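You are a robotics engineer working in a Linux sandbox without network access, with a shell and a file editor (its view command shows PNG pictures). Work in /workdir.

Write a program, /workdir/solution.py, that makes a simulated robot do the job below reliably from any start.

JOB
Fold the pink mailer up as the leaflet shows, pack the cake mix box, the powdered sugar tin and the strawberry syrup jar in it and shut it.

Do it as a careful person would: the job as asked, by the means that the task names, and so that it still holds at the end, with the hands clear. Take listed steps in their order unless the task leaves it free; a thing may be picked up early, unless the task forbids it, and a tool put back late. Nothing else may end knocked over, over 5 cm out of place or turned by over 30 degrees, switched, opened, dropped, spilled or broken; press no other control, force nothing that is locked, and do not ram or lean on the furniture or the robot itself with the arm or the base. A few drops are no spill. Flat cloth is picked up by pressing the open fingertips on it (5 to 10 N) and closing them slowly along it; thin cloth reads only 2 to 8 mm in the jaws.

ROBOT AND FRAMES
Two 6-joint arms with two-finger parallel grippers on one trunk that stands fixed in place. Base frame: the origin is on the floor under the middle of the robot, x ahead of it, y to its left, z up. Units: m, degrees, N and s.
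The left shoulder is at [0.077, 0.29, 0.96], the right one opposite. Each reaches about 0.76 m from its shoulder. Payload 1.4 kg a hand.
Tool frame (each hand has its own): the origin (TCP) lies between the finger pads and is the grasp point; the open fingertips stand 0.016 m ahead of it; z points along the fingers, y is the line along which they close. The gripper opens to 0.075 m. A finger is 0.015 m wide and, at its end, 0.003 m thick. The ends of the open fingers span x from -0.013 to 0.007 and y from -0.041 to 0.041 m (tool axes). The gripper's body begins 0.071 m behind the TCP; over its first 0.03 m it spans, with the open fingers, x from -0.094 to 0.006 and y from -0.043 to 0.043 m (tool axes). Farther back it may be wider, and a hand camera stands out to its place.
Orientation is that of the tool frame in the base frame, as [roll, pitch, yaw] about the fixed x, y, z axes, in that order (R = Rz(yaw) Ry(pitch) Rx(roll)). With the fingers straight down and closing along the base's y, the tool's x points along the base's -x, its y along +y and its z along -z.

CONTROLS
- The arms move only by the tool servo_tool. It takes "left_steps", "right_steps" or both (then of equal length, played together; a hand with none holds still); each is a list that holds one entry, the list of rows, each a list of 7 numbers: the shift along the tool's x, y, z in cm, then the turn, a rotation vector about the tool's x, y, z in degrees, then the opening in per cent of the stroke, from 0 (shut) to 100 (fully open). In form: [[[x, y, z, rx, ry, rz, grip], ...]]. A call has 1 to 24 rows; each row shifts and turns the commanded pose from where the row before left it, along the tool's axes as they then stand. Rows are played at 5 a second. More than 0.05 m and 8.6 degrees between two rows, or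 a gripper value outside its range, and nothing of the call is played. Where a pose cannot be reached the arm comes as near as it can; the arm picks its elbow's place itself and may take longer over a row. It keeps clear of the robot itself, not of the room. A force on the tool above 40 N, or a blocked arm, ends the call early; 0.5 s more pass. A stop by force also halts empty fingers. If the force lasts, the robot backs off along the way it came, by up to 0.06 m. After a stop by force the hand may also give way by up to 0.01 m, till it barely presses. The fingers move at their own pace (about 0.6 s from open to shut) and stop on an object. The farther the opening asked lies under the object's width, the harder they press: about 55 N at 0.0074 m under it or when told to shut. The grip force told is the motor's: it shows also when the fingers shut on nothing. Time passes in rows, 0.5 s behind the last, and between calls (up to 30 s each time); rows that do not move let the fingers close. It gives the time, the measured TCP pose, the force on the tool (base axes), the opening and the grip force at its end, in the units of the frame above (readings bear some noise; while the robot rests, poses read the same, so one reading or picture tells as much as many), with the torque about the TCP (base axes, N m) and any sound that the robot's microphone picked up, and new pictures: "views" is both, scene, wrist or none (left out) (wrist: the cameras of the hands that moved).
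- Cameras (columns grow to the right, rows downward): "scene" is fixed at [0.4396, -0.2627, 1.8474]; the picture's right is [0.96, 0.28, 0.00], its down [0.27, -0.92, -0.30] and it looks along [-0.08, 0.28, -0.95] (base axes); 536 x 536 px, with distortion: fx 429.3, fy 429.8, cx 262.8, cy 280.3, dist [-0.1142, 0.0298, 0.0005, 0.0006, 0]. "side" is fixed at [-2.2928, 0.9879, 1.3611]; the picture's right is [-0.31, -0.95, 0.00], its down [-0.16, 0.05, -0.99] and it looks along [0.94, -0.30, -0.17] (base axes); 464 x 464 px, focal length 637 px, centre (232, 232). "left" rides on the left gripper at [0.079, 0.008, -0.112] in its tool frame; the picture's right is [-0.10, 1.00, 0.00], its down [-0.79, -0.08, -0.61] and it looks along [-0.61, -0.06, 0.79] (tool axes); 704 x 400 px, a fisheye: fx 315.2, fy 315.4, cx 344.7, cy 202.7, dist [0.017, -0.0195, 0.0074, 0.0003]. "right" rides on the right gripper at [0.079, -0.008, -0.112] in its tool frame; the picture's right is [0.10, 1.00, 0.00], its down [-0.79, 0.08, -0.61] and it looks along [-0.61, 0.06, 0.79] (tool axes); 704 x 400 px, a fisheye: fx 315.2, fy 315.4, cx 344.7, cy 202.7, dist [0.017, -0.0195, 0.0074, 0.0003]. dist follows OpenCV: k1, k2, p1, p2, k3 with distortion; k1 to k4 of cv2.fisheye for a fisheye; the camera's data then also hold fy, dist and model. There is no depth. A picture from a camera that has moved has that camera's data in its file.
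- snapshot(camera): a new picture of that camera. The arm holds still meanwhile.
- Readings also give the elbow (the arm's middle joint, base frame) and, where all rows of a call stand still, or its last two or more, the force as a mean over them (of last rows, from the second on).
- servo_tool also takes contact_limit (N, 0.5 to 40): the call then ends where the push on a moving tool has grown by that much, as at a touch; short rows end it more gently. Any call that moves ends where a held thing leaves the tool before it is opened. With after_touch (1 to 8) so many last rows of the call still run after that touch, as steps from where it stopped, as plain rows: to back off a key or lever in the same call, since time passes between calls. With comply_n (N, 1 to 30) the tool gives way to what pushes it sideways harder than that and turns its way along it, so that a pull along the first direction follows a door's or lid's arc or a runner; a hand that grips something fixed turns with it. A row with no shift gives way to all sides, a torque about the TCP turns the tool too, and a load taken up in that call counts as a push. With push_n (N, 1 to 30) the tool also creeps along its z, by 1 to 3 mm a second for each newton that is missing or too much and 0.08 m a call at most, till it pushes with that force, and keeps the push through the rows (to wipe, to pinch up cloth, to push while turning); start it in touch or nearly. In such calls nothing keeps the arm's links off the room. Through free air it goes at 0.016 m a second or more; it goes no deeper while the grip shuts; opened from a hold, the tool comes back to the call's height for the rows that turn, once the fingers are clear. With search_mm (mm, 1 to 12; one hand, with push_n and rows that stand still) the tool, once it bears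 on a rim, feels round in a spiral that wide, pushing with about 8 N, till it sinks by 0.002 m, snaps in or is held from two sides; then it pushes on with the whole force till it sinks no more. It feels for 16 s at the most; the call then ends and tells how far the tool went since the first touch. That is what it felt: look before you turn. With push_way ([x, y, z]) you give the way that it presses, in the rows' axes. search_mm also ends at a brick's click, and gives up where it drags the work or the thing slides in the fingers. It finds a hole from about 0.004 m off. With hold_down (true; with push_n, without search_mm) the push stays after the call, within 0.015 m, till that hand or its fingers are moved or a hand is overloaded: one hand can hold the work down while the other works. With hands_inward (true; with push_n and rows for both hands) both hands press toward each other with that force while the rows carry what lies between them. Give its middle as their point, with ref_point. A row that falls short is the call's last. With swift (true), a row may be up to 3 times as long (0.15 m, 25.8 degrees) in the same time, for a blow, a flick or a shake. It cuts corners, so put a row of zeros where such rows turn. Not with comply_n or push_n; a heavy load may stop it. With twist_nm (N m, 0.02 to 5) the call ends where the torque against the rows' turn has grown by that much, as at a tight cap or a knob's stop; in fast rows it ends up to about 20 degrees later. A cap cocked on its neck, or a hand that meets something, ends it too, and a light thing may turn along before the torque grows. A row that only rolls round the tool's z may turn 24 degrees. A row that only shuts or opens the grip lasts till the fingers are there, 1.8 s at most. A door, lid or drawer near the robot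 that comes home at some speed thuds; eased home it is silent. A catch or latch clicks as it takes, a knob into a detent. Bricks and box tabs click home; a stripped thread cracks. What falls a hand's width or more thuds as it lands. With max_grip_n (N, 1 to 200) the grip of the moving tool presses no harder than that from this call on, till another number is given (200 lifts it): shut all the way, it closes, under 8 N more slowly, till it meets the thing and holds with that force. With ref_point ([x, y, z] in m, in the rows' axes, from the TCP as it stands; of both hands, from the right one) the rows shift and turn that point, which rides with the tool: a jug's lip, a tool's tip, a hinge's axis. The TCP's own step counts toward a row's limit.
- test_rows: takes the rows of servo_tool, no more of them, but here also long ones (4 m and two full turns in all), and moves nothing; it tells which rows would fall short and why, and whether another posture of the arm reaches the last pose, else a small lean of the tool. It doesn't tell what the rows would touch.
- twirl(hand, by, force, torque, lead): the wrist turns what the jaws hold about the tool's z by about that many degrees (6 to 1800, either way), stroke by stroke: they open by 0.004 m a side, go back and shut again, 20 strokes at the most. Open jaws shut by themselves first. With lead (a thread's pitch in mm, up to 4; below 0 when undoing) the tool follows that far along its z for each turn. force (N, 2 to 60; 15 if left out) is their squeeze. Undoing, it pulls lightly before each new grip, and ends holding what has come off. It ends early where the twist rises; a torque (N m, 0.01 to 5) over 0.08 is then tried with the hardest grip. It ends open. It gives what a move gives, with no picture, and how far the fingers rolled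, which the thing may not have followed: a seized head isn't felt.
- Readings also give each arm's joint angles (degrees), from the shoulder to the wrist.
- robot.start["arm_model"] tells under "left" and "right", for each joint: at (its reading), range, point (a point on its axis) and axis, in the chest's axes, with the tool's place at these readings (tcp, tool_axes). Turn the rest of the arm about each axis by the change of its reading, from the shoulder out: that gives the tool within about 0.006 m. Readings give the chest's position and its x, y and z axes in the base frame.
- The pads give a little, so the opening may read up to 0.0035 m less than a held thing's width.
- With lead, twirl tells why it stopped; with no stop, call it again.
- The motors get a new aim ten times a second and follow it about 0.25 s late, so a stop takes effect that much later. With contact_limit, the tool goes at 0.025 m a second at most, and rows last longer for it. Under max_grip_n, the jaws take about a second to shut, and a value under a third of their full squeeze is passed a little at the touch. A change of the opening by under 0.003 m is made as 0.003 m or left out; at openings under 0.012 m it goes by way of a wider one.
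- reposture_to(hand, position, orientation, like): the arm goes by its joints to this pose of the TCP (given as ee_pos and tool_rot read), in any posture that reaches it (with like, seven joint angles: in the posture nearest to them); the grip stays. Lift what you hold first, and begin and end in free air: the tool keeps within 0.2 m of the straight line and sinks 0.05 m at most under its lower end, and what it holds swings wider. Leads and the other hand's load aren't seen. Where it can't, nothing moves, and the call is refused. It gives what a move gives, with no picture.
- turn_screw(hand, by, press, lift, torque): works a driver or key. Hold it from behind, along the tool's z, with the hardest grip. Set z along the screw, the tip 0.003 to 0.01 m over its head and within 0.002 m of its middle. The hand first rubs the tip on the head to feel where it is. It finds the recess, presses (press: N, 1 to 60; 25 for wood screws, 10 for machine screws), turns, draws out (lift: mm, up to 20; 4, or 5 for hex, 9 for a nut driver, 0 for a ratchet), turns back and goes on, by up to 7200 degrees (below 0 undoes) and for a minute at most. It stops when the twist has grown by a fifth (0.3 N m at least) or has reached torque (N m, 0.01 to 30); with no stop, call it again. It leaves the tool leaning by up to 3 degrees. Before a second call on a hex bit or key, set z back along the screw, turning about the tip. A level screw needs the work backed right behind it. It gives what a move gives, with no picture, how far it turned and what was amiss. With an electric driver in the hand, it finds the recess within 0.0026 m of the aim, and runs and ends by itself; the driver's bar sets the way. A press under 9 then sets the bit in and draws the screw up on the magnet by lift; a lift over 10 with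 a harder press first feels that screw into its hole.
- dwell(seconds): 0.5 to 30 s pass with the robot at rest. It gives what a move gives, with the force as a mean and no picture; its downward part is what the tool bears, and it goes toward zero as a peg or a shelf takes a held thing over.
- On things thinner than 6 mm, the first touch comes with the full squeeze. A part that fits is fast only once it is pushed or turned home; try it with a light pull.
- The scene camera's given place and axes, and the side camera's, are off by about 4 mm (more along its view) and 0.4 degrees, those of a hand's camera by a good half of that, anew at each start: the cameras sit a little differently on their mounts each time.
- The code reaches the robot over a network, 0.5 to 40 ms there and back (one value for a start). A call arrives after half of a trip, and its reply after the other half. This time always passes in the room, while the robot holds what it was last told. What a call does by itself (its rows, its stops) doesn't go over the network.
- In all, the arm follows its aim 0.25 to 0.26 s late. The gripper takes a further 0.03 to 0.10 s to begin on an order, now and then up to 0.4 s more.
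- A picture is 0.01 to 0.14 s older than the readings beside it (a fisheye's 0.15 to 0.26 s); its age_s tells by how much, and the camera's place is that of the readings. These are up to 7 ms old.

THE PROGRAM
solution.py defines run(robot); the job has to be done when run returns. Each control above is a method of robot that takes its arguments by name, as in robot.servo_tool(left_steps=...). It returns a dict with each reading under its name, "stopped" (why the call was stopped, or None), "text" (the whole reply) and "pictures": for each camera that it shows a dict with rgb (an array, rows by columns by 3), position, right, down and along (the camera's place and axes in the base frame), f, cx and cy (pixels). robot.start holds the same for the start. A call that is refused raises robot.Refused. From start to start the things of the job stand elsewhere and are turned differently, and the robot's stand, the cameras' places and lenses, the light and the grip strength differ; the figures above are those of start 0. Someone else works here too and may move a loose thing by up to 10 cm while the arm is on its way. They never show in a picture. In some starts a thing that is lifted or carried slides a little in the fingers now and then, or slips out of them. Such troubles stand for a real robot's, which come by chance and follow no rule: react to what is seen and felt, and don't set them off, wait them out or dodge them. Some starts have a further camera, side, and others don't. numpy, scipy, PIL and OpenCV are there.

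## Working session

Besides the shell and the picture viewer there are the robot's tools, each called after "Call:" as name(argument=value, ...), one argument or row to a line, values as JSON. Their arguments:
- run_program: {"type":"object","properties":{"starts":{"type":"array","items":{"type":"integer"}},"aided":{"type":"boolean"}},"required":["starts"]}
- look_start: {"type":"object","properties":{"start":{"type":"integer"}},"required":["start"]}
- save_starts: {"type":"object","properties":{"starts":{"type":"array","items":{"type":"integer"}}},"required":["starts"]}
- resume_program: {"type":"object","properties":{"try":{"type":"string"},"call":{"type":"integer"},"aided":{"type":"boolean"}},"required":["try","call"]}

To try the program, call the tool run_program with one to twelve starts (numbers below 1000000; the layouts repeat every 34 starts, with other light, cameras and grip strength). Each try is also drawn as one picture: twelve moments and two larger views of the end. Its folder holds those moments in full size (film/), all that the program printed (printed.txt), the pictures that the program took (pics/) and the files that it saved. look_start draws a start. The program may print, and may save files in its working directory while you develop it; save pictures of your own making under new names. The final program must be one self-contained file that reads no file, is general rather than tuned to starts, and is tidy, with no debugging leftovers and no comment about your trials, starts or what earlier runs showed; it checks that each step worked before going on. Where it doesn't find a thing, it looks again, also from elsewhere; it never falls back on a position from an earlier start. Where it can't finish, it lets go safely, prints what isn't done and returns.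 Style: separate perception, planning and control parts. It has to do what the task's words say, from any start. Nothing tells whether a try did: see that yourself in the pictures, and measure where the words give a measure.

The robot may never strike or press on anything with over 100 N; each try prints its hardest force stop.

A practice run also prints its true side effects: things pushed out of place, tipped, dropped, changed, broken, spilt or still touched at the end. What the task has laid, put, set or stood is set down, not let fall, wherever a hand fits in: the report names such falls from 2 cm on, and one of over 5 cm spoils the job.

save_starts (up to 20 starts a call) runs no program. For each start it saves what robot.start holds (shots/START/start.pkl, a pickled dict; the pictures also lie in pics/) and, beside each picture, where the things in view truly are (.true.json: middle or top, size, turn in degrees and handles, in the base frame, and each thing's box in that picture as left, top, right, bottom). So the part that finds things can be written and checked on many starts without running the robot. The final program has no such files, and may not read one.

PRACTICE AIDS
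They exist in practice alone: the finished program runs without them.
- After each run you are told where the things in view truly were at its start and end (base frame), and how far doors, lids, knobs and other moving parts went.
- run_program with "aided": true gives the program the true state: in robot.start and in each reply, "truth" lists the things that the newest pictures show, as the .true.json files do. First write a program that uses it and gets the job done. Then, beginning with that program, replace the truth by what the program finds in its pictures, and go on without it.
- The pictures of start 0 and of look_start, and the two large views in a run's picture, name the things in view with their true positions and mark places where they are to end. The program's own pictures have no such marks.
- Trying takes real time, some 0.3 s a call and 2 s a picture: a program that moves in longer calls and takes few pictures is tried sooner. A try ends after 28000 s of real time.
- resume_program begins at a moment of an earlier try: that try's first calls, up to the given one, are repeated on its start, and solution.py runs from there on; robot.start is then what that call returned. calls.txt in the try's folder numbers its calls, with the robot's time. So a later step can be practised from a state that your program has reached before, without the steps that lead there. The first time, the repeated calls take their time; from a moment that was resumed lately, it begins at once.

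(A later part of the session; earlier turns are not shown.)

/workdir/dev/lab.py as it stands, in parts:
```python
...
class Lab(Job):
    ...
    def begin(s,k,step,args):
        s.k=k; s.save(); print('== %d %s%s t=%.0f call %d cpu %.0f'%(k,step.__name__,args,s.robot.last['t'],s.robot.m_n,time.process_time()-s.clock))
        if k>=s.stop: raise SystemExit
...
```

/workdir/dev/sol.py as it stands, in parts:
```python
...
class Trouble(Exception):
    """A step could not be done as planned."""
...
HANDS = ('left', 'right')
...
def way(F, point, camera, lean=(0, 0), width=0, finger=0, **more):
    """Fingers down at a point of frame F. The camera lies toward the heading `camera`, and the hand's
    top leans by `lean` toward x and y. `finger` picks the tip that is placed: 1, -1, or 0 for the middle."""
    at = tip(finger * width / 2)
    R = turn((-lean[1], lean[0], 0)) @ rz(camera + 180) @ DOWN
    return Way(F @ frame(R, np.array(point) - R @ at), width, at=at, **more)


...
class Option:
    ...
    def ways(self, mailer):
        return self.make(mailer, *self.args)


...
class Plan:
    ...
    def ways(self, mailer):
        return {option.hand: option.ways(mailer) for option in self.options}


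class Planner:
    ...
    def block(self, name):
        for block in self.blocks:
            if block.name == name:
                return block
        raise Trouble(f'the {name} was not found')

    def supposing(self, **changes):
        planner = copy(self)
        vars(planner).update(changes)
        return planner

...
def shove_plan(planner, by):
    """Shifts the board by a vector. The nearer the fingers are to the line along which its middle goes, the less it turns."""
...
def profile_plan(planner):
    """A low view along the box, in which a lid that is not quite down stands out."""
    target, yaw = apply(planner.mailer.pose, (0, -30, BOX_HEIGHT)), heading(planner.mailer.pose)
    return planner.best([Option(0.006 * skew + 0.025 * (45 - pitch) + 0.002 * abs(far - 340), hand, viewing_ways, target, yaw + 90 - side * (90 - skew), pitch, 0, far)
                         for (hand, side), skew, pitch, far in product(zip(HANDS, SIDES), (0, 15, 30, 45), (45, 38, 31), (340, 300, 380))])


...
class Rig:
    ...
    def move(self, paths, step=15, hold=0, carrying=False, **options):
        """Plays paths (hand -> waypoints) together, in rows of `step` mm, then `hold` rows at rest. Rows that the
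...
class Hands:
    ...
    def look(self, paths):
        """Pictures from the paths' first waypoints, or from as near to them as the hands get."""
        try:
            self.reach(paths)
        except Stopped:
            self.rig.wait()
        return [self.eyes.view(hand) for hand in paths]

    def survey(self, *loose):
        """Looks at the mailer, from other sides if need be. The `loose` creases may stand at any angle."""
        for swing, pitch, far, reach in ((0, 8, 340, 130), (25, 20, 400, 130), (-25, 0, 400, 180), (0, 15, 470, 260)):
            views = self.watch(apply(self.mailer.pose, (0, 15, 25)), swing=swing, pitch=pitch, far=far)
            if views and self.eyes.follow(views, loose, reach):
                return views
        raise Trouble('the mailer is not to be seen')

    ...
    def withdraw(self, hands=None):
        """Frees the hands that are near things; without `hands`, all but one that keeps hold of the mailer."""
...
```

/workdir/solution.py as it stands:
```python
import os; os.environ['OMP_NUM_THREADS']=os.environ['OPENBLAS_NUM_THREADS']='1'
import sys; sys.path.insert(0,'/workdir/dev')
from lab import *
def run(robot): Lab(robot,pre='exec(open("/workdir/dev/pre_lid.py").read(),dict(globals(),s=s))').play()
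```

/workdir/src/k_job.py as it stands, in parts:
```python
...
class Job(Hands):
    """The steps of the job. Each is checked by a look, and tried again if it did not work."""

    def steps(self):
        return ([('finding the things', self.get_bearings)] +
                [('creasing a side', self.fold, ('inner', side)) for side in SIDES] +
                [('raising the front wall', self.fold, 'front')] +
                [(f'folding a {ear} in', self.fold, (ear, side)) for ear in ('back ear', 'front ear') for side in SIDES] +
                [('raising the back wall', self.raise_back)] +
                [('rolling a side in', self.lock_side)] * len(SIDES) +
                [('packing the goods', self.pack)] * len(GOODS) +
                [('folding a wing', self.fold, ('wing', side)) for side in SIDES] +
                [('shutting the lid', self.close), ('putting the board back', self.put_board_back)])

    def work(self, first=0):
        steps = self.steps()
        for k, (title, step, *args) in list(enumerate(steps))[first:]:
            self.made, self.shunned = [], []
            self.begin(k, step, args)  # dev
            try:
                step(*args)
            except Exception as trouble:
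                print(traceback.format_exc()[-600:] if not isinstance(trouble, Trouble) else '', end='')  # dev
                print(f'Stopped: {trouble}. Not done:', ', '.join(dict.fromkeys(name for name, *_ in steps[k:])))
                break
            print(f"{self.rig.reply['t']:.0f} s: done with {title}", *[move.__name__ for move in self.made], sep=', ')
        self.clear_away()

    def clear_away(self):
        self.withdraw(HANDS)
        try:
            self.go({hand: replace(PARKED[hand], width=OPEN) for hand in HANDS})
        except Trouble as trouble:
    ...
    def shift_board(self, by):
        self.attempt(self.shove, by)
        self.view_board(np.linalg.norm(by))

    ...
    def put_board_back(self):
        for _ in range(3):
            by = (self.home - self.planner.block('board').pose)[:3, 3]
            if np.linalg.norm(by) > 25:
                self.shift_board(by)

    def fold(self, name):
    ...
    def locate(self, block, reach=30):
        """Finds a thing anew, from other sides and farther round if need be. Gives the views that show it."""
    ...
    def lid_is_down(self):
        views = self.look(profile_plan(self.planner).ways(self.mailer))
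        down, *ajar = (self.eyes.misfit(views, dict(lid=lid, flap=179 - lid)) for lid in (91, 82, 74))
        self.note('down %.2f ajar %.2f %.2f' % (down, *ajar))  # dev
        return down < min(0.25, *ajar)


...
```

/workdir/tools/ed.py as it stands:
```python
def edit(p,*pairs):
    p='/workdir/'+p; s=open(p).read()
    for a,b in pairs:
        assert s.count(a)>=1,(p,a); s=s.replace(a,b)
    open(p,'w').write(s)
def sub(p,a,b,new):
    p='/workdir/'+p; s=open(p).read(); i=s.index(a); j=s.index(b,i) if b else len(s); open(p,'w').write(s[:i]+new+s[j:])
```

```bash
cd /workdir; cat dev/lab.py; cat tools/sum; cat tools/build.py
```

```text
import sys,os,pickle,glob,time,traceback
sys.path[:0]=['/workdir/dev','/workdir/tools']
for f in sorted(glob.glob('/workdir/src/*.py')): exec(compile(open(f).read(),f,'exec'))
from PIL import Image
np.set_printoptions(precision=1,suppress=True,linewidth=190)
TN={'front wall':'front','back wall':'back','lid':'lid','front flap':'flap','flap':'flap','lid flap':'flap','tuck flap':'flap'}
for s_,n_ in((1,'right'),(-1,'left')):
    for a_,b_ in(('front ear',)*2,('back ear',)*2,('outer wall','outer'),('wall top','rim'),('inner wall','inner'),('lid wing','wing'),('wing','wing')): TN[n_+' '+a_]=(b_,s_)
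def vec(v): return '('+','.join('%.0f'%x for x in v).replace('-0','0')+')'
def short(n): return n[:2] if isinstance(n,str) else 'lr'[n[1]>0]+'.'+''.join(w[:2] for w in n[0].split())
def true_mailer(things,old=None):
    T={t['name'].replace('pink mailer ',''):t for t in things}; ang=dict(old.angles) if old else {}
    for k,t in T.items():
        if 'now' in t: ang[TN[k]]=t['now']
    A=[];B=[]
    for k,v in{'front wall':(0,-66.5),'back wall':(0,66.5),'right outer wall':(108.2,0),'left outer wall':(-108.2,0),'pink mailer':(0,0)}.items():
        if k in T: A.append(v); B.append(np.array(T[k].get('pivot',T[k]['centre'])[:2])*1000)
    if len(A)<2: return Mailer(old.pose,ang) if old else None
    A=np.array(A);B=np.array(B);a=A-A.mean(0);b=B-B.mean(0)
    th=np.degrees(np.arctan2((a[:,0]*b[:,1]-a[:,1]*b[:,0]).sum(),(a*b).sum()))
    return Mailer(frame(rz(th),[*(B.mean(0)-rz(th)[:2,:2]@A.mean(0)),740]),ang)
def describe(m): return 'M(%.0f,%.0f,%.1f) '%(*m.pose[:2,3],heading(m.pose))+' '.join('%s=%.0f'%(short(k),v) for k,v in m.angles.items() if abs(v)>1.5)
class Tap:
    """wraps robot: keeps truth, numbers calls, saves pictures with state"""
    def __init__(s,robot): s.r=robot; s.start=robot.start; s.Refused=robot.Refused; s.m=None; s.n=s.m_n=0; s.things={}; s.rig=None; s.note(robot.start)
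    def note(s,r):
        if 't' in r: s.last=r
        if r.get('truth'):
            s.m=true_mailer(r['truth'],s.m); s.things.update({t['name']:t for t in r['truth']})
    def __getattr__(s,k):
        def f(**a):
            r=getattr(s.r,k)(**a); s.n+=1; s.m_n=s.n if k=='servo_tool' else s.m_n; s.note(r) if k!='test_rows' else 0
            if k=='test_rows' and 'row ' in r['text'][6:] and 'short' in r['text']: print('!?',s.last['t'],*[l[:1]+' '+l[l.find('(row'):][:85] for l in r['text'].split('\n') if 'short' in l])
            if k!='test_rows':
                if r['stopped'] or 'short' in r['text']: print('!!',r['t'],(r['stopped'] or '').split(';')[0][11:],*[l[-75:] for l in r['text'].split('\n') if 'short' in l])
            for l in r['text'].split('\n'):
                if any(k in l.lower() for k in('sound','hear','click','thud','microph')): print('    %.1f'%s.last['t'],k[:4],l)
            return r
        return f
class LabEyes(Eyes):
    def view(s,hand,picture=None):
        picture=picture or s.rig.picture(hand); v=Eyes.view(s,hand,picture); s.count=getattr(s,'count',0)+1; v.tag='%03d%s'%(s.count,hand[0]); t=s.rig.robot
        pickle.dump((picture,s.rig.arms,hand,s.greys[hand],s.tracker.state,s.tracker.cov,t.m,t.things,s.planner.blocks),open('v_%s.pkl'%v.tag,'wb')); return v
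    def tell(s,tag,views,ok,before):
        m,t=s.planner.mailer,s.rig.robot.m; o=[]; c=place_of(m.pose)-before
        sup=[(v.tag,*s.tracker.support([v])) for v in views]; o+=['%s:%d/%d'%x for x in sup if not ok or x[1]<.8*x[2] or x[2]<40]
        if np.abs(c*(1,1,2)).max()>7: o.append('c'+vec(c))
        if t:
            d=place_of(m.pose)-place_of(t.pose)
            if np.abs((d-getattr(s,'d',99))*(1,1,2)).max()>4: s.d=d; o.append('d'+vec(d))
            e={n:m.angle(n)-t.angle(n) for n in NAMES[1:]}
            for k in SIDES: e['inner',k]+=e.pop(('rim',k))
            o+=['%s%+.0f'%(short(n),x) for n,x in e.items() if abs(x)>2.5+2*(kind(n)=='inner')]
        news=s.job.news(None if t else m)
        if o or news or not ok: print('  ',views[0].tag[:3],'' if ok else 'FAILED',*o,'|',news)
    def follow(s,views,loose=(),reach=130):
        b=place_of(s.planner.mailer.pose); ok=Eyes.follow(s,views,loose,reach); s.tell('look',views,ok,b); return ok
    def discover(s,views):
        b=place_of(s.planner.mailer.pose); ok=Eyes.discover(s,views); s.tell('discover',views,ok,b); return ok
    def find(s,block,views,*a):
        b=place_of(block.pose); q=Eyes.find(s,block,views,*a); t=[t for n,t in s.rig.robot.things.items() if block.name in n.split() and 'centre' in t]
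        print('   find',block.name,views[-1].tag,'%.2f'%q,vec(np.r_[place_of(block.pose),block.pose[2,3]-740]),*['d'+vec(block.pose[:2,3]-1000*np.array(t['centre'][:2])) for t in t[:1]]); return q
class Lab(Job):
    def __init__(s,robot,run=None,call=0,stop=99,probe=True,pre=''):
        sys.stdout=open('log.txt','w',buffering=1); s.robot=Tap(robot); s.pre=pre; s.stop,s.probe,s.seen,s.first,s.clock=stop,probe,[],0,time.process_time()
        Job.__init__(s,Rig(s.robot)); s.eyes=LabEyes(s.rig,s.planner); s.eyes.job=s; s.rig.trace=lambda h,x: s.note('  x'+vec(x),s.mailer.pose,h,truth=s.probe>1)
        if run:
            t=robot.start['t']; f=min(glob.glob('/workdir/runs/%s*/st_*.pkl'%run),key=lambda f:abs(float(f.split('st_')[-1][:-4])-t))
            arms,s.robot.m,s.robot.n,s.robot.things,s.eyes.tracker,s.eyes.greys,s.eyes.count,pl,s.first,more=pickle.load(open(f,'rb')); print('resume',t,f[-13:],'step',s.first)
            s.robot.n=s.robot.m_n=call or s.robot.n; s.eyes.tracker.locked=getattr(s.eyes.tracker,'locked',set()); s.arms.update(arms); vars(s.planner).update(pl); vars(s).update(more); s.eyes.publish()
    def save(s):
        pickle.dump((s.arms,s.robot.m,s.robot.m_n,s.robot.things,s.eyes.tracker,s.eyes.greys,getattr(s.eyes,'count',0),{k:v for k,v in vars(s.planner).items() if k!='arms'},s.k,
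                     {k:v for k,v in vars(s).items() if k in('home',)}),open('st_%.1f.pkl'%s.robot.last['t'],'wb'))
    def begin(s,k,step,args):
        s.k=k; s.save(); print('== %d %s%s t=%.0f call %d cpu %.0f'%(k,step.__name__,args,s.robot.last['t'],s.robot.m_n,time.process_time()-s.clock))
        if k>=s.stop: raise SystemExit
    def attempt(s,move,*a):
        s.save(); print(' -%d'%s.robot.m_n,end=''); return Job.attempt(s,move,*a)
    def play(s):
        try: s.made,s.shunned,s.k=[],[],s.first; exec(s.pre,globals(),{'s':s}); s.work(s.first)
        except SystemExit: pass
        except Exception: print(traceback.format_exc()[-900:])
        print('END t=%.0f'%s.robot.last['t'],describe(s.robot.m) if s.robot.m else '')
    def news(s,m=None):
        m=m or s.robot.m; o=[]; seen=s.seen=s.seen or {'p':0}
        if np.abs((place_of(m.pose)-seen['p'])*(1,1,2)).max()>3.5: seen['p']=place_of(m.pose); o.append('M'+vec(seen['p']))
        for n in NAMES[1:]:
            if abs(m.angle(n)-seen.get(n,0))>1.6: seen[n]=m.angle(n); o.append('%s=%.0f'%(short(n),seen[n]))
        return ' '.join(o)
    def note(s,tag,*a,truth=0):
        if not a or isinstance(a[0],Way): return print(' ',tag,' || '.join(show(s.planner,w) for w in a))
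        if truth and s.probe and s.robot.m: s.robot.snapshot(camera='scene')
        if s.probe>2: print('pic',s.robot.n+1); s.robot.snapshot(camera=a[1])
        F,o=a[0],''
        for h in a[1:]:
            r=s.arms[h]; o+=' %s e%s F%s w%.1f g%.0f'%(h[0].upper(),vec(-r.miss()@F[:3,:3]),vec(r.force@F[:3,:3]),r.width,s.robot.last[h+'_grip_force'])
        print('    ',tag,o,'|',s.news() if s.robot.m else '',*(['%.1f/%.1f/%.1f'%(s.robot.m.angle(('outer',k)),s.robot.m.angle(('rim',k)),sum(s.robot.m.angle((n,k)) for n in('outer','rim','inner'))) for k in [SIDES[HANDS.index(a[1])]*-1]] if truth>1 and s.robot.m else []))
def load_view(f):
    pic,arms,hand,greys,state,cov,m,things,blocks=pickle.load(open(f,'rb')); tr=Tracker(); tr.state,tr.cov=state,cov
    v=View(pic,arms[hand],arms[OTHER[hand]],np.median(greys,axis=0) if len(greys)>4 else None); v.pic=pic; v.things=things; v.blocks=blocks; return v,tr,m
def guarded(f):
    def run(robot):
        try: f(robot)
        except Exception: print(traceback.format_exc()[-700:])
    return run
def fake(x,y,yaw,angles={}):
    arms={}
    for h in HANDS:
        T=PARKED[h].pose; arms[h]=Arm(h,{h+'_tool_rot':Rotation.from_matrix(T[:3,:3]).as_euler('xyz',degrees=True),h+'_ee_pos':T[:3,3]/1000,h+'_force':[0,0,0],h+'_gripper_width':0})
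    p=Planner(arms); p.mailer=Mailer(frame(rz(yaw),(x,y,740)),dict(angles)); return p
def show(p,w):
    T=inverse(p.mailer.pose)@w.pose; z=-T[:3,2]; t=np.degrees(np.arccos(z[2])); return '%s cam%.0f lean%s'%(vec(apply(T,w.at)),heading(T),vec(z[:2]/max(np.hypot(*z[:2]),1e-9)*t))
def why(p,hand,ways):
    """worst joint room, plate gap and nearest panel"""
    o=[]
    for i,w in enumerate(ways):
        st=Stance(p.arms[hand],w); q=np.degrees(p.arms[hand].joints(w.pose)[0]); m=p.mailer.bent(w.angles)
        c=st.clearance(m,p.blocks,w.touch,1); who=''
        if c<12:
            hp=hand_points(w.width); pts=np.vstack([apply(w.pose,hp),st.true[HAND_BALLS:]]); rad=np.r_[np.zeros(len(hp)),RADII[HAND_BALLS:]]; b=(1e9,'')
            for k,(n,F) in enumerate(m.frames().items()):
                l=apply(inverse(F),pts); g=np.hypot((l[:,:2]@EDGES[k][:,:2].T+EDGES[k][:,2]).max(1).clip(0),l[:,2]-1.5)-rad
                if n in w.touch or (w.touch and F[2,2]>.99 and abs(F[2,3]-740)<10): g[:2*len(FINGER)]=1e9
                j=g.argmin(); b=min(b,(g[j],short(n)+':'+(str(hp[j].astype(int).tolist()).replace(' ','') if j<len(hp) else 'B%d'%(j-len(hp)+HAND_BALLS))))
            who='%.0f'%c+(b[1] if b[0]-3<c+.5 else 'table')
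        j=np.minimum(q-np.degrees(LOW),np.degrees(HIGH)-q).argmin()
        e=('j%d=%.0f/r%.0f'%(j,q[j],st.room) if st.room<7 else 'plate%.1f'%st.ease() if st.ease()<1 else '')
        if e or who: o.append('%d[%s %s]'%(i,e,who))
    return ' '.join(o)
def why2(p,hand,ways,other):
    b=Stance(p.arms[OTHER[hand]],other); o=[]
    for i,w in enumerate(ways):
        a=Stance(p.arms[hand],w); g=np.minimum(cdist(a.read,b.read),cdist(a.true,b.true))-RADII[:,None]-RADII
        if g.min()<12: o.append('%d[%.0f %d-%d]'%(i,g.min(),*np.unravel_index(g.argmin(),g.shape)))
    return ' '.join(o)
#!/bin/bash
# sum RUN : short summary of each start of a run
for d in /workdir/runs/$1_*; do echo "### $(basename $d)"; grep -E "^==|^!!|broke|Stopped|END|FAILED|Error|stay where" $d/log.txt | grep -v "left the tool" | sed -E 's/^== ([0-9]+) .* t=([0-9]+) call.*/\1@\2/; s/; the commanded pose.*//; s/\(the readings are from after the stop\)//; s/the force on the tool passed its limit at/F/' | grep -v "broke off: stopped" | awk '/^[0-9]+@/{printf "%s ",$0;next}{print substr($0,1,130)}'; done
import glob,sys
src='\n\n'.join(open(f).read() for f in sorted(glob.glob('/workdir/src/*.py')))
src=''.join(l for l in src.splitlines(True) if not l.rstrip().endswith('# dev'))
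compile(src,'solution','exec')
open('/workdir/dev/sol.py','w').write(src)
if len(sys.argv)>1: open('/workdir/solution.py','w').write(src)
```

```bash
cd /workdir; for d in runs/096_*; do echo "## $d"; grep -h "find board\|shove\|^== \(1\|17\) " $d/log.txt | cut -c1-110 | head -24; done
```

```text
## runs/096_start247
   find board 008r 0.61 (640,-24,52,0)
   find board 018r 0.60 (641,-24,53,0)
   find board 019l 0.55 (658,-19,53,0) d(-1,-2)
== 1 fold[('inner', 1)] t=60 call 42 cpu 22
   find board 073r 0.55 (671,-46,43,0) d(12,-29)
 -603  shoveR board 0.06 (160,284,15) cam-120 lean(43,-29) || (211,253,60) cam-120 lean(43,-29)
   find board 075r 0.34 (671,-46,43,0) d(-1,2)
   find board 076r 0.52 (662,-54,43,0) d(-8,-2)
 -641  shoveR board -0.01 (15,258,15) cam-82 lean(43,-29) || (74,247,60) cam-82 lean(43,-29)
   find board 078r 0.33 (662,-54,43,0) d(-8,-2)
   find board 079r 0.44 (645,-69,43,0) d(-25,-17)
 -677  shoveR board 0.02 (151,291,15) cam-124 lean(-10,-39) || (190,268,60) cam-124 lean(-10,-39)
   find board 081r 0.36 (645,-69,43,0) d(-25,-17)
   find board 082r 0.50 (644,-92,42,0) d(-10,-3)
 -711  shoveR board 0.45 (175,288,15) cam-85 lean(42,-31) || (204,253,60) cam-85 lean(42,-31)
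   find board 084r 0.39 (644,-92,42,0) d(-10,-3)
   find board 085r 0.52 (644,-95,41,0) d(-10,-6)
 -745  shoveR board 0.43 (161,214,13) cam-72 lean(7,-21) || (199,191,58) cam-72 lean(7,-21)
   find board 087r 0.46 (655,-87,41,0) d(1,2)
   find board 088r 0.61 (626,-120,41,0) d(-8,-1)
878 s: done with packing the goods, shove, shove, shove, shove, shove, transfer, transfer
== 17 put_board_back[] t=1161 call 1108 cpu 291
 -1108  shoveL board 0.84 (45,281,15) cam138 lean(-25,-31) || (-56,315,60) cam138 lean(-25,-31)
   find board 119l 0.34 (626,-120,41,0) d(-8,-1)
## runs/096_start263
   find board 008r 0.55 (591,-75,58,0)
   find board 018r 0.62 (600,-69,60,0)
   find board 019l 0.62 (604,-73,60,0) d(10,10)
== 1 fold[('inner', 1)] t=53 call 60 cpu 18
 -312  shoveR board 0.84 (211,90,13) cam-45 lean(-3,-22) || (271,91,58) cam-45 lean(-3,-22)
   find board 052r 0.31 (604,-73,60,0) d(-21,41)
   find board 053r 0.57 (629,-101,54,0) d(4,13)
362 s: done with folding a back ear in, pinch_lift, shove, carry, scoop
   find board 086r 0.57 (631,-100,54,0) d(6,14)
 -871  shoveR board 0.91 (196,247,13) cam-166 lean(7,-21) || (234,200,58) cam-166 lean(7,-21)
   find board 104r 0.47 (633,-101,55,0) d(8,13)
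   find board 105r 0.71 (590,-134,55,0) d(7,13)
902 s: done with packing the goods, shove, transfer, transfer, transfer
== 17 put_board_back[] t=1143 call 1180 cpu 246
 -1180  shoveR board 0.89 (239,209,13) cam-128 lean(5,-21) || (179,226,58) cam-128 lean(5,-21)
   find board 132r 0.81 (593,-135,53,0) d(2,9)
   find board 133l 0.85 (607,-70,54,0) d(5,13)
1172 s: done with putting the board back, shove
## runs/096_start272
   find board 008r 0.62 (564,-129,-66,0)
   find board 018r 0.63 (569,-125,-65,0)
   find board 019l 0.61 (579,-139,-66,0) d(8,12)
== 1 fold[('inner', 1)] t=50 call 36 cpu 18
 -36  shoveR board 0.78 (401,-286,12) cam-50 lean(0,0) || (435,-316,57) cam-50 lean(0,0)
   find board 020r 0.32 (579,-139,-66,0) d(8,12)
   find board 021r 0.57 (592,-176,-64,0) d(0,17)
220 s: done with creasing a side, shove, drag, drag, drag, drag, drag, drag, pinch_lift
   find board 103r 0.57 (599,-200,-70,0) d(-8,16)
== 17 put_board_back[] t=1073 call 1076 cpu 235
 -1076  shoveR board 0.91 (146,185,13) cam-31 lean(15,-16) || (84,168,58) cam-31 lean(15,-16)
   find board 134r 0.51 (608,-199,-71,0) d(1,17)
   find board 135r 0.79 (587,-139,-70,0) d(-2,19)
1100 s: done with putting the board back, shove
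## runs/096_start277
   find board 008r 0.56 (630,-101,-66,0)
   find board 018r 0.51 (635,-99,-65,0)
   find board 019r 0.60 (639,-100,-65,0) d(4,-7)
== 1 fold[('inner', 1)] t=50 call 37 cpu 19
   find board 095r 0.59 (639,-97,-65,0) d(4,-4)
 -883  shoveR board 0.91 (221,260,13) cam24 lean(7,-21) || (260,214,58) cam24 lean(7,-21)
   find board 108r 0.44 (620,-59,-65,0) d(-16,33)
   find board 109r 0.76 (600,-123,-60,0) d(2,-6)
916 s: done with packing the goods, shove, transfer, transfer
== 17 put_board_back[] t=1056 call 1120 cpu 172
 -1120  shoveR board 0.89 (243,236,13) cam24 lean(7,-21) || (220,275,58) cam24 lean(7,-21)
   find board 128r 0.52 (583,-90,-61,0) d(-15,27)
   find board 129l 0.87 (640,-105,-61,0) d(6,-7)
1086 s: done with putting the board back, shove
## runs/096_start282
   find board 008r 0.53 (593,-214,-39,0)
   find board 018r 0.58 (591,-219,-39,0)
   find board 019r 0.51 (587,-218,-40,0) d(-21,-9)
== 1 fold[('inner', 1)] t=46 call 34 cpu 18
   find board 079r 0.49 (596,-215,-40,0) d(-12,-6)
== 17 put_board_back[] t=1004 call 1039 cpu 208
## runs/096_start283
   find board 008r 0.49 (448,-188,-9,0) d(-11,-3)
   find board 018r 0.56 (459,-193,-9,0) d(0,-8)
   find board 019l 0.51 (463,-191,-8,0) d(4,-6)
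== 1 fold[('inner', 1)] t=54 call 39 cpu 19
   find board 072l 0.51 (458,-190,-8,0) d(-1,-5)
== 17 put_board_back[] t=899 call 872 cpu 193
## runs/096_start284
   find board 008r 0.61 (474,-185,-20,0) d(-17,-3)
   find board 018r 0.54 (465,-180,-20,0) d(-26,2)
   find board 019l 0.54 (481,-192,-19,0) d(-10,-10)
== 1 fold[('inner', 1)] t=50 call 36 cpu 19
   find board 092r 0.58 (473,-194,-19,0) d(-18,-11)
== 17 put_board_back[] t=980 call 990 cpu 216
## runs/096_start287
   find board 008r 0.65 (399,-575,-53,0)
   find board 018r 0.61 (393,-569,-53,0)
   find board 019r 0.57 (400,-579,-53,0) d(-15,-4)
== 1 fold[('inner', 1)] t=50 call 34 cpu 20
   find board 115r 0.56 (396,-581,-52,0) d(-19,-6)
== 17 put_board_back[] t=1166 call 1194 cpu 289
## runs/096_start288
   find board 008r 0.57 (597,-193,-38,0)
   find board 018r 0.56 (606,-196,-38,0)
   find board 019r 0.51 (588,-184,-38,0) d(-21,5)
== 1 fold[('inner', 1)] t=47 call 34 cpu 19
   find board 068r 0.47 (611,-183,-36,0) d(2,6)
== 17 put_board_back[] t=892 call 907 cpu 211
## runs/096_start290
   find board 008r 0.55 (442,-215,-19,0) d(-10,4)
   find board 018r 0.62 (446,-224,-19,0) d(-6,-5)
   find board 019l 0.56 (452,-228,-19,0) d(0,-9)
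== 1 fold[('inner', 1)] t=48 call 36 cpu 18
   find board 075l 0.58 (450,-226,-19,0) d(-2,-7)
== 17 put_board_back[] t=896 call 920 cpu 189
## runs/096_start292
   find board 008r 0.56 (665,-80,-78,0)
   find board 018r 0.56 (668,-83,-78,0)
   find board 019r 0.59 (683,-82,-78,0) d(0,16)
== 1 fold[('inner', 1)] t=46 call 34 cpu 18
   find board 105r 0.57 (688,-81,-78,0) d(5,17)
 -801  shoveR board 0.91 (223,230,13) cam26 lean(18,-13) || (243,174,58) cam26 lean(18,-13)
   find board 108r 0.39 (688,-81,-78,0) d(5,17)
   find board 109r 0.60 (641,-98,-78,0) d(1,16)
813 s: done with packing the goods, shove, transfer
== 17 put_board_back[] t=1078 call 1172 cpu 178
 -1172  shoveR board 0.84 (237,196,13) cam24 lean(7,-21) || (220,237,58) cam24 lean(7,-21)
   find board 138r 0.55 (640,-102,-78,0) d(0,12)
   find board 139r 0.83 (675,-83,-79,0) d(-8,16)
1109 s: done with putting the board back, shove
## runs/096_start293
   find board 008r 0.57 (618,-230,-36,0)
   find board 018r 0.60 (629,-229,-36,0)
   find board 019r 0.51 (628,-230,-36,0) d(-4,3)
== 1 fold[('inner', 1)] t=50 call 34 cpu 21
   find board 083r 0.49 (626,-231,-36,0) d(-6,2)
== 17 put_board_back[] t=905 call 946 cpu 173
```

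```bash
cd /workdir; grep -n "^class \|^def " src/d_perception.py; sed -n '/^def block_marks/,$p' src/d_perception.py | head -5; sed -n '/^class Block/,/^GOODS/p' src/c_mailer.py
```

```text
5:def ramp(value, low, high):
9:def unit(vectors):
13:def read_map(image, pixels):
20:def find_grey(tints, start=None):
37:class View:
115:def _rim(spacing=6):
136:def rim_points(frames):
140:def cast(frames, eye, points):
150:class Outline:
211:def match_edges(slopes, offsets, strengths, noise, cov, prior, starts):
230:def climb(scores, places, spreads, random, kept=40):
240:def family(name):
249:class Tracker:
403:def marks_of(block):
429:def find_block(block, view, reach, spin, random, rise=0):
471:def edge_pairs(block, view, pose):
class Block:
    """An upright box or cylinder; its frame lies in the middle of its foot."""

    def __init__(self, name, pose, size, round_=False):
        self.name, self.pose, self.size, self.round = name, pose, np.array(size, float), round_
        turns = np.arange(0, 360, 30)
        self.outline = self.size[:2] / 2 * (np.c_[cos(turns), sin(turns)] if round_ else [(1, 1), (-1, 1), (-1, -1), (1, -1)])
        self.edges = edge_lines(self.outline)
        self.packed = None      # its pose in the mailer's frame, once it is in there

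    def at(self, pose):
        return Block(self.name, pose, self.size, self.round)

    def corners(self):
        return apply(self.pose, [(x, y, z) for z in (0, self.size[2]) for x, y in self.outline])

    def ring(self, height):
        """Points round the outline at a height, and their outward normals."""
        if self.round:
            turns = np.arange(0, 360, 12)
            normals = np.c_[cos(turns), sin(turns), 0 * turns]
            return normals * (self.size / 2 - LID_STEP * (height > LID_FOOT)) + (0, 0, height), normals
        points = np.vstack([np.linspace(a, b, int(np.sqrt(np.linalg.norm(b - a))) + 2)[1:-1]
                            for a, b in zip(self.outline, np.roll(self.outline, -1, 0))])
        normals = np.trunc(points / self.size[:2] * 2.001)
        return np.c_[points, np.full(len(points), height)], np.c_[normals, np.zeros(len(points))]


BOARD = Block('board', shift(560, -200, TABLE), (260, 160, 12))
GOODS = [Block('cake', np.eye(4), (54, 105, 28)), Block('tin', np.eye(4), (55, 55, 28), True), Block('jar', np.eye(4), (45, 45, 43), True)]
```

```bash
cd /workdir; cat > /tmp/e1.py <<'EOF'
from ed import *
edit('src/k_job.py',
("""                [('shutting the lid', self.close), ('putting the board back', self.put_board_back)])

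    def work(self, first=0):
        steps = self.steps()
        for k, (title, step, *args) in list(enumerate(steps))[first:]:
            self.made, self.shunned = [], []
            self.begin(k, step, args)  # dev
            try:
                step(*args)
            except Exception as trouble:
                print(traceback.format_exc()[-600:] if not isinstance(trouble, Trouble) else '', end='')  # dev
                print(f'Stopped: {trouble}. Not done:', ', '.join(dict.fromkeys(name for name, *_ in steps[k:])))
                break
            print(f"{self.rig.reply['t']:.0f} s: done with {title}", *[move.__name__ for move in self.made], sep=', ')
        self.clear_away()

    def clear_away(self):
        self.withdraw(HANDS)
        try:
""","""                [('shutting the lid', self.close)])

    def work(self):
        steps = self.steps()
        for k, step in enumerate(steps):
            if k < self.first: continue  # dev
            self.begin(k, step[1], step[2:])  # dev
            if not self.perform(*step):
                print('Not done:', ', '.join(dict.fromkeys(title for title, *_ in steps[k:])))
                break
        self.withdraw(HANDS)
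        self.begin(17, self.put_board_back, ())  # dev
        if self.home is not None and not self.perform('putting the board back', self.put_board_back):
            print('Not done: putting the board back')
        self.clear_away()

    def perform(self, title, step, *args):
        self.made, self.shunned = [], []
        try:
            step(*args)
        except Exception as trouble:
            print(traceback.format_exc()[-600:] if not isinstance(trouble, Trouble) else '', end='')  # dev
            print(f"{self.rig.reply['t']:.0f} s: stopped {title}: {trouble}")
            return False
        print(f"{self.rig.reply['t']:.0f} s: done with {title}", *[move.__name__ for move in self.made], sep=', ')
        return True

    def clear_away(self):
        self.withdraw(HANDS)
        try:
"""),
('''    """The steps of the job. Each is checked by a look, and tried again if it did not work."""

''','''    """The steps of the job. Each is checked by a look, and tried again if it did not work."""

    def __init__(self, rig):
        super().__init__(rig)
        self.home = None                    # where the board stood at first
        self.made, self.shunned = [], []    # the moves of this step, and the mailer's places at which they failed

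'''),
("""        for _ in range(3):
            by = (self.home - self.planner.block('board').pose)[:3, 3]
            if np.linalg.norm(by) > 25:
                self.shift_board(by)
""","""        \"\"\"Shifts the board to where it stood, in several steps if no hand can take it all the way.\"\"\"
        self.locate(self.planner.block('board'))
        for _ in range(7):
            by = (self.home - self.planner.block('board').pose)[:3, 3]
            if np.linalg.norm(by) < 25:
                return
            part = next((part for part in (1, 0.6) if shove_plan(self.planner.supposing(floor=0.2), part * by).options), 0.4)
            self.shift_board(part * by)
        raise Trouble('the board does not get back to its place')
"""),
("""        views = self.look(profile_plan(self.planner).ways(self.mailer))
        down,""","""        paths = profile_plan(self.planner).ways(self.mailer)
        views = self.look(paths) if paths else self.survey()
        down,"""))
edit('dev/lab.py',("s.work(s.first)","s.work()"))
EOF
PYTHONPATH=tools python3 /tmp/e1.py; sed -i 's/Stopped|END/stopped [a-z ]*:|Not done|END/' tools/sum; python3 tools/build.py; sed -n '/def work/,/def clear_away/p' dev/sol.py; sed -n '/^def choose_stand/,/^def clearing_shift/p' src/g_stands.py; sed -n 1,75p src/g_stands.py
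```

```text
    def work(self):
        steps = self.steps()
        for k, step in enumerate(steps):
            if not self.perform(*step):
                print('Not done:', ', '.join(dict.fromkeys(title for title, *_ in steps[k:])))
                break
        self.withdraw(HANDS)
        if self.home is not None and not self.perform('putting the board back', self.put_board_back):
            print('Not done: putting the board back')
        self.clear_away()

    def perform(self, title, step, *args):
        self.made, self.shunned = [], []
        try:
            step(*args)
        except Exception as trouble:
            print(f"{self.rig.reply['t']:.0f} s: stopped {title}: {trouble}")
            return False
        print(f"{self.rig.reply['t']:.0f} s: done with {title}", *[move.__name__ for move in self.made], sep=', ')
        return True

    def clear_away(self):
def choose_stand(planner, stage, shunned=()):
    """The pose for a stage, or None if the mailer may stay where it is. The board may be in its way, at a cost.
    At the `shunned` places the arms have met their limits."""
    here, (ample, places) = place_of(planner.mailer.pose), STAGES[stage]
    places, weights, board = with_mirrored([CENTRE] + places), np.array([1, 1, 3]), riders(planner)
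    pressed = np.array(list(product((-1, 1), (-1, 1), [0]))) * ((200, 30, 0) if stage == 'inner' else (110, 70, 0))
    drawback = np.maximum(outside(carried(poses_of(np.vstack([places, here]), TABLE), pressed), planner.table).max(1), 0) / (250 if stage == 'box' else 100)
    for place in shunned:
        drawback += 0.3 * np.exp(-(((np.vstack([places, here]) - place) * weights / 35) ** 2).sum(1))
    fixed = margins(planner, places, [b for b in planner.blocks if b not in board and b.packed is None])
    costs = (np.interp(fixed, [-100, 5, 30], [3, 0.15, 0]) + np.interp(margins(planner, places, board), [-100, -50, 4, 10, 35], [2, 0.6, 0.35, 0.15, 0]) +
             cdist(places * weights, with_mirrored([CENTRE]) * weights).min(1) / 1200 +
             np.linalg.norm((places - here) * weights, axis=1) / 2000 + drawback[:-1] + 0.1)
    chosen, value = None, stage_value(planner, stage, planner.floor) - drawback[-1] - (stage == 'crank') * 0.05
    value = -np.inf if value <= planner.floor else value
    for k in np.argsort(costs)[:25]:
        if ample - costs[k] > value:
            pose = poses_of([places[k]], TABLE)[0]
            supposed = planner.supposing(mailer=replace(planner.mailer, pose=pose))
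            found = stage_value(supposed, stage, max(value + costs[k], planner.floor))
            if found > max(value + costs[k], planner.floor):
                chosen, value = pose, found - costs[k]
    return chosen


def board_shifts(planner):
    """Vectors by which the board can be shifted without leaving the table or meeting other things, the shortest first."""
    board, moving = planner.block('board'), riders(planner)
    rim = apply(board.pose, board.ring(0)[0])
    for far, toward in product((30, 45, 60, 80, 105), range(0, 360, 20)):
        by = far * np.array([cos(toward), sin(toward), 0])
        room = [outside(apply(inverse(b.pose), rim + by), b.edges).min() for b in planner.blocks if b not in moving]
        room.append(margins(planner, [place_of(planner.mailer.pose)], [board.at(shift(*by) @ board.pose)])[0])
        if min(room) > 10 and outside(board.pose[:3, 3] + by, planner.table) < -25:
            yield by


def clearing_shift(planner, target):
# ---------------------------------------------------------------------------------------------
# Planning: where the mailer has to stand
# ---------------------------------------------------------------------------------------------

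# For each stage: the value at which its plans have ample room, and the places (x, y, heading) round which the
# arms have the reach for it. Near CENTRE they have it for all stages. Each place has its mirror image.
CENTRE = (380, 95, -88)
FLAT = list(product((325, 345, 365, 385, 405, 425), range(0, 241, 30), range(-100, -45, 10)))
STAGES = {
    'inner': (0.5, FLAT),
    'front': (0.4, [(x, y, a) for x, y, a in FLAT if x >= np.interp(a, [-80, -70, -60], [380, 360, 325])]),
    'back ear': (0.4, list(product((325, 345, 365, 380), range(0, 181, 30), range(-100, -55, 10)))),
    'front ear': (0.4, FLAT),
    'crank': (0.2, [(x + 2.3 * (a + 90), y, a) for x, y, a in product((335, 350, 365), range(45, 251, 25), range(-90, -55, 5))]),
    'box': (0.4, list(product((380, 400, 420), range(5, 131, 30), (-90,))))}


def with_mirrored(places):
    places = np.array(places, float)
    return np.vstack([places, places * (1, -1, -1) - (0, 0, 180)])


def stage_plans(planner, stage):
    """The plans for what is left to do of a stage. Those for the erected box count for less after the first, as it is easily moved."""
    mailer = planner.mailer

    def given(angles, later=False):
        return planner.supposing(mailer=mailer.bent(angles), keeper=None, floor=max(planner.floor, 0.2) if later else planner.floor)

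    if stage == 'crank':
        ahead = crank_advance(planner)
        yield crank_plan(planner, ahead)
        yield roll_plan(planner.supposing(mailer=Mailer(mailer.pose @ shift(y=ahead - 25), {**mailer.angles, 'back': 86})), -crank_side(mailer))
    elif stage == 'box':
        angles = {(name, side): 90 for name in ('outer', 'rim', 'inner') for side in SIDES}
        sides = [side for side in SIDES if mailer.angle(('outer', side)) < 70]
        wings = [side for side in SIDES if mailer.angle(('wing', side)) < LEAST['wing']]
        for side in sides:
            yield roll_plan(given({}), side)
        for side in wings:
            yield wing_plan(given(angles, sides or side != wings[0]), side)
            angles['wing', side] = 90
        yield lid_plan(given(angles, sides or wings))
    else:
        for name in [n for n in NAMES if kind(n) == stage and mailer.angle(n) < LEAST[stage]]:
            if stage == 'front ear':
                yield front_ear_plan(planner, name[1])
                continue
            if mailer.angle(name) < LIFTED:
                yield pinch_lift_plan(planner, name)
            if stage != 'inner':
                yield scoop_plan(given({name: max(mailer.angle(name), 15)}), name)


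def stage_value(planner, stage, beat):
    """How well a stage can be done where the mailer stands; `beat` if no better than that."""
    value = STAGES[stage][0]
    for plan in stage_plans(planner.supposing(floor=beat), stage):
        value = min(value, plan.value)
        if value <= beat:
            break
    return value


def margins(planner, places, blocks=None):
    """How far the mailer would keep off the other things at each of the places."""
    frames = np.array(list(Mailer(np.eye(4), planner.mailer.angles).frames().values()))
    rim, poses = rim_points(frames)[::2], poses_of(places, TABLE)
    blocks = [b for b in planner.blocks if b.packed is None] if blocks is None else blocks
    return np.min([np.full(len(poses), 99)] + [outside(carried(inverse(b.pose) @ poses, rim), b.edges).min(1) for b in blocks], axis=0)


def crank_advance(planner):
    """How far the mailer is to slide away from the trunk while its back wall is raised, to give the next hand room."""
    mailer = planner.mailer
```

```bash
cd /workdir; sed -n '/^== 8 /,/^== 11 /p' runs/096_start287/log.txt | cut -c1-170; for d in runs/096_*; do grep -h " roll[LR] " $d/log.txt | head -1 | cut -c1-100; done
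```

```text
== 8 raise_back[] t=534 call 494 cpu 109
  stand crank (335,-70,-90) 0.10 
 -494  carryR 1.00 (0,-70,45) cam-0 lean(0,-4)
   084  | M(332,-88,-114)
  stand crank (335,-70,-90) 0.10 
 -517  carryR 1.00 (0,-70,45) cam-0 lean(0,-4)
   087  | M(345,-72,-91)
 -536  crankR 0.36 (108,102,45) cam-90 lean(0,15)
     gripped  R e(0,-1,-2) F(-1,3,0) w2.3 g53 | r.baea=90
     cranked  R e(3,-2,0) F(-2,-1,6) w2.3 g53 | M(374,-87,-84) ba=45 li=-4 r.baea=73
     eased  R e(2,-1,1) F(-1,3,4) w2.7 g12 | 
     pin  R e(0,1,2) F(0,3,10) w3.0 g12 | 
     pin  R e(-2,6,7) F(1,2,10) w3.8 g14 | M(370,-90,-84) ba=47 r.baea=76
     eased  R e(3,0,-1) F(-1,0,8) w2.7 g6 | ba=43 r.baea=72
     pin  R e(0,-4,-3) F(0,3,9) w3.0 g7 | ba=50
     pin  R e(2,-14,-11) F(-1,3,5) w3.0 g7 | ba=63 r.baea=74
     pin  R e(2,-15,-11) F(0,1,7) w3.0 g8 | M(366,-91,-84) ba=71
     pin  R e(5,-22,-18) F(0,2,5) w3.0 g6 | ba=86
     stop  R e(5,-23,-19) F(1,3,6) w2.7 g6 | 
     held  R e(5,-23,-19) F(0,3,9) w2.3 g53 | 
 -587   090  c(-44,-12,6) li+3 r.baea-6 l.wi-3 | ba=82
 -592   091  li+3 r.baea-6 l.wi-3 | ba=87
614 s: done with raising the back wall, carry, carry, crank, tilt_back, tilt_back
== 9 lock_side[] t=614 call 597 cpu 124
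 -597  rollL -0.22 (-264,0,6) cam-79 lean(-35,-32)
   092  r.baea-6 | 
!! 623.4 row 4 (left hand): the force on the tool passed its limit at 51 N (the readings are from after the stop)
623 s: roll broke off: stopped in row 4 (left hand): the force on the tool passed its limit at 51 N (the readings are from after the stop); the commanded pose is now the 
!? 625.1 l (row 1: the arm would meet the robot's body; short by 0.012 m and 0.0 degrees; anothe
!? 625.1 l (row 1: the arm would meet the robot's body; short by 0.008 m and 0.0 degrees; anothe
REALIGN left True (7,2)
   094  r.frea-5 r.baea-8 | M(364,-95,-84) r.frea=95 l.in=20
 -625  rollL -0.44 (-262,0,12) cam-82 lean(-35,-25)
   095  r.frea-5 r.baea-8 r.ou-4 | 
       x(0)  L e(1,2,3) F(-2,1,-2) w9.9 g0 | l.ou=32 l.ri=12 l.in=44
       x(-1)  L e(2,1,3) F(-3,-1,0) w30.4 g0 | r.baea=76 l.ou=56 l.ri=10 l.in=41
       x(-1)  L e(4,0,3) F(-3,-2,0) w40.3 g0 | l.ou=73 l.ri=8 l.in=35
       x(0)  L e(-6,-1,-7) F(1,1,-1) w31.2 g0 | l.ou=46 l.ri=3 l.in=25
       x(0)  L e(-4,-2,-5) F(0,0,1) w31.2 g0 | 
       x(0)  L e(2,-2,1) F(-3,0,0) w44.1 g0 | l.ou=73
       x(0)  L e(5,-2,2) F(-2,0,-1) w55.5 g0 | l.ou=90
       x(0)  L e(0,-2,-1) F(-5,-1,2) w58.5 g0 | l.ri=12 l.in=42
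       x(0)  L e(-2,-2,-2) F(-4,-1,3) w55.5 g0 | l.ri=25 l.in=50
       x(0)  L e(-2,-2,-1) F(-4,-1,4) w47.5 g0 | l.ri=43 l.in=53
       x(1)  L e(-3,-2,-2) F(-3,-1,4) w37.2 g0 | l.ri=54 l.in=51
       x(1)  L e(2,-2,-1) F(-1,0,4) w34.6 g1 | l.ri=66
       x(1)  L e(2,-5,-2) F(-2,-1,2) w31.5 g0 | l.ri=83
       x(1)  L e(2,-6,-2) F(-2,-2,3) w29.6 g1 | l.ri=96
       x(1)  L e(2,-5,4) F(0,-1,4) w30.0 g1 | l.ri=98 l.in=54
       x(0)  L e(2,0,3) F(-1,1,3) w31.2 g0 | l.in=59
!! 672.8 row 8 (left hand): the held thing left the tool
     closed  L e(2,0,1) F(1,-1,1) w14.1 g0 R e(3,0,-1) F(3,2,7) w2.3 g53 | r.frea=96 l.frea=90 l.ri=70 l.in=106
!? 676.4 l (row 9: the arm would meet the robot's body; short by 0.008 m and 1.0 degrees; no cle
     pressed  L e(2,-8,-4) F(7,-2,23) w14.4 g0 | l.in=110 89.9/69.3/268.8
!? 682.8 l (row 10: the arm would meet the robot's body; short by 0.006 m and 1.0 degrees; no cl
    686.5 serv heard: click, click
     pressed  L e(-1,-8,-6) F(6,-2,24) w15.2 g6 | M(360,-91,-83) fr=87 r.frea=93 l.ri=80 l.in=100 90.3/80.0/270.5
!! 687.5  w 2: the arm would meet the robot's body; short by 0.004 m and 1.0 degrees)
688 s: roll broke off: a pose could not be reached
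!? 689.1 l (row 1: the arm would meet the robot's body; short by 0.031 m and 2.0 degrees; anothe
!? 689.1 l (row 1: the arm would meet the robot's body; short by 0.029 m and 2.0 degrees; anothe
!? 689.1 l (row 1: the arm would meet the robot's body; short by 0.029 m and 2.0 degrees; anothe
!? 689.1 l (row 1: the arm would meet the robot's body; short by 0.025 m and 1.0 degrees; anothe
!? 689.1 l (row 4: the arm would meet the robot's body; short by 0.013 m and 0.0 degrees; anothe
690 s: done with rolling a side in, roll, roll
== 10 lock_side[] t=690 call 707 cpu 133
 -707  seatL 0.84 (-104,10,20) cam-90 lean(0,-34)
!? 690.1 l (row 1: the arm would meet the robot's body; short by 0.026 m and 2.0 degrees; no cle
!? 690.1 l (row 1: the arm would meet the robot's body; short by 0.02 m and 2.0 degrees; no clea
!? 690.1 l (row 6: the arm would meet the robot's body; short by 0.01 m and 0.0 degrees; no clea
!? 690.1 l (row 6: the arm would meet the robot's body; short by 0.006 m and 0.0 degrees; no cle
REALIGN left True (44,12)
   096  096l:129/163 c(2,-15,6) d(1,-32,2) r.baea-7 r.ou-4 | M(350,-82,-80) r.frea=91 r.baea=74 l.ri=84 l.in=95
  seatL 0.84 (-104,10,20) cam-90 lean(0,-34)
   097  c(-13,29,-2) d(-12,-3,0) r.baea-7 r.ou-3 r.in+6 r.wi-3 | 
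  seatL 0.32 (-104,10,20) cam-90 lean(0,-34)
   098  r.baea-7 r.ou-3 r.in+5 | 
!? 699.1 l (row 3: the arm would meet the robot's body; short by 0.007 m and 0.0 degrees; anothe
!? 699.1 l (row 3: the arm would meet the robot's body; short by 0.003 m and 0.0 degrees; anothe
!? 699.1 l (row 4: the arm would meet the robot's body; short by 0.006 m and 1.0 degrees; anothe
!? 699.1 l (row 5: the arm would meet the robot's body; short by 0.009 m and 1.0 degrees; anothe
!? 699.1 l (row 6: the arm would meet the robot's body; short by 0.009 m and 1.0 degrees; anothe
701 s: take_over broke off: a pose is out of reach
   099  r.baea-6 r.ou-3 r.in+5 r.wi-3 | 
  stand box (380,-95,-92) 0.30 
 -736   100  c(8,4,-3) r.baea-3 r.ou-5 r.in+6 r.wi-3 | M(402,-88,-94) r.baea=70
  stand box (380,-95,-92) 0.30 
 -741   101  r.ou-6 r.in+6 r.wi-3 | M(403,-92,-95) ba=88 r.baea=68
  stand box (380,-95,-92) 0.30 
 -746   102  r.ou-7 r.in+7 r.wi-3 | r.baea=66
 -751731 s: back_ear broke off: the hands do not reach there
   103  r.ou-8 r.in+7 r.wi-4 | 
 -754732 s: back_ear broke off: the hands do not reach there
   104  r.ou-9 r.in+8 r.wi-4 | 
 -757734 s: back_ear broke off: the hands do not reach there
   105  d(-17,-2,0) li-3 r.ou-9 r.in+10 r.wi-4 | 
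 -760735 s: roll broke off: the hands do not reach there
   107  fl+7 r.ou-7 r.in+10 r.wi-5 l.wi-3 | 
 -766  seatL 0.90 (-104,10,20) cam-90 lean(0,-34)
   108  li-4 fl+5 r.ou-4 r.in+7 r.wi-4 | 
REALIGN right True (2,0)
   109  d(-12,-1,0) li-3 fl+5 | 
 -784  back_earR 0.39 (148,35,45) cam-98 lean(24,-34)
   110  r.wi-3 | 
     bent  R e(-7,4,6) F(1,-2,1) w0.0 g41 | r.baea=112
   111  d(-16,-5,0) r.wi-3 | r.baea=84
 -796  rollR 0.49 (269,0,4) cam-101 lean(35,-32)
       x(-1)  R e(1,5,3) F(2,1,0) w8.7 g0 | M(393,-88,-95) r.ou=25 r.ri=15 r.in=39
       x(-1)  R e(0,4,3) F(2,-1,1) w30.0 g0 | r.baea=86 r.ou=43 r.in=42
       x(-1)  R e(-2,0,3) F(1,-1,-1) w39.9 g0 | r.baea=87 r.ou=62 r.ri=12 r.in=35
       x(0)  R e(5,-4,-7) F(-1,0,0) w29.6 g0 | r.baea=85 r.ou=40 r.ri=5 r.in=22
       x(0)  R e(5,1,-3) F(1,0,0) w29.6 g0 | r.ou=35 r.in=24
       x(0)  R e(-1,3,0) F(2,1,-1) w44.5 g0 | r.baea=88 r.ou=66
       x(0)  R e(-4,-2,2) F(0,1,-1) w56.2 g0 | r.ou=83
       x(0)  R e(-5,-4,-1) F(2,-3,1) w56.2 g0 | r.baea=90 r.ou=90 r.ri=10 r.in=30
       x(0)  R e(-3,-4,-2) F(2,-2,3) w56.2 g0 | r.ri=28 r.in=43
       x(0)  R e(-3,-3,0) F(1,0,5) w48.3 g0 | r.ri=45
       x(1)  R e(-3,-3,-1) F(2,0,4) w37.2 g0 | r.ri=59
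       x(1)  R e(-5,-4,-1) F(1,-2,3) w34.6 g1 | r.ri=74
       x(1)  R e(-5,-7,-4) F(0,0,3) w31.5 g0 | r.frea=90 r.ri=96 r.in=41
       x(2)  R e(-8,-8,-2) F(0,-3,3) w31.5 g1 | r.ri=98 r.in=44
       x(1)  R e(-6,-2,2) F(-1,-2,4) w31.5 g1 | r.in=52
       x(1)  R e(-7,3,4) F(0,-1,4) w31.5 g1 | r.in=58
!! 826.8 row 8 (right hand): the held thing left the tool
     closed  R e(-7,6,5) F(0,2,1) w13.7 g0 L e(-6,-7,-5) F(-1,2,12) w8.7 g53 | r.ri=69 r.in=109
    834.5 serv heard: click, click
     pressed  R e(-1,-9,-8) F(-7,0,17) w14.4 g0 | r.ri=83 r.in=96 89.6/83.2/269.1
REALIGN left True (2,0)
REALIGN right True (2,0)
850 s: done with rolling a side in, take_over, carry, carry, carry, back_ear, back_ear, back_ear, roll, take_over, back_ear, roll
== 11 pack[] t=850 call 878 cpu 206
 -415  rollR 0.69 (265,0,4) cam-101 lean(35,-32)
 -539  rollR 0.59 (264,0,4) cam-101 lean(35,-32)
 -590  rollR 0.64 (266,0,4) cam-101 lean(35,-32)
 -570  rollR 0.35 (260,0,13) cam-101 lean(35,-32)
 -454  rollR 0.65 (264,0,5) cam-101 lean(35,-32)
 -420  rollR 0.64 (263,0,6) cam-101 lean(35,-32)
 -494  rollR 0.55 (262,0,11) cam-101 lean(35,-32)
 -597  rollL -0.22 (-264,0,6) cam-79 lean(-35,-32)
 -408  rollR 0.76 (263,0,6) cam-101 lean(35,-32)
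 -464  rollR 0.49 (265,0,4) cam-101 lean(35,-32)
 -602  rollR 0.82 (264,0,5) cam-101 lean(35,-32)
 -484  rollR 0.65 (267,0,4) cam-101 lean(35,-32)
```

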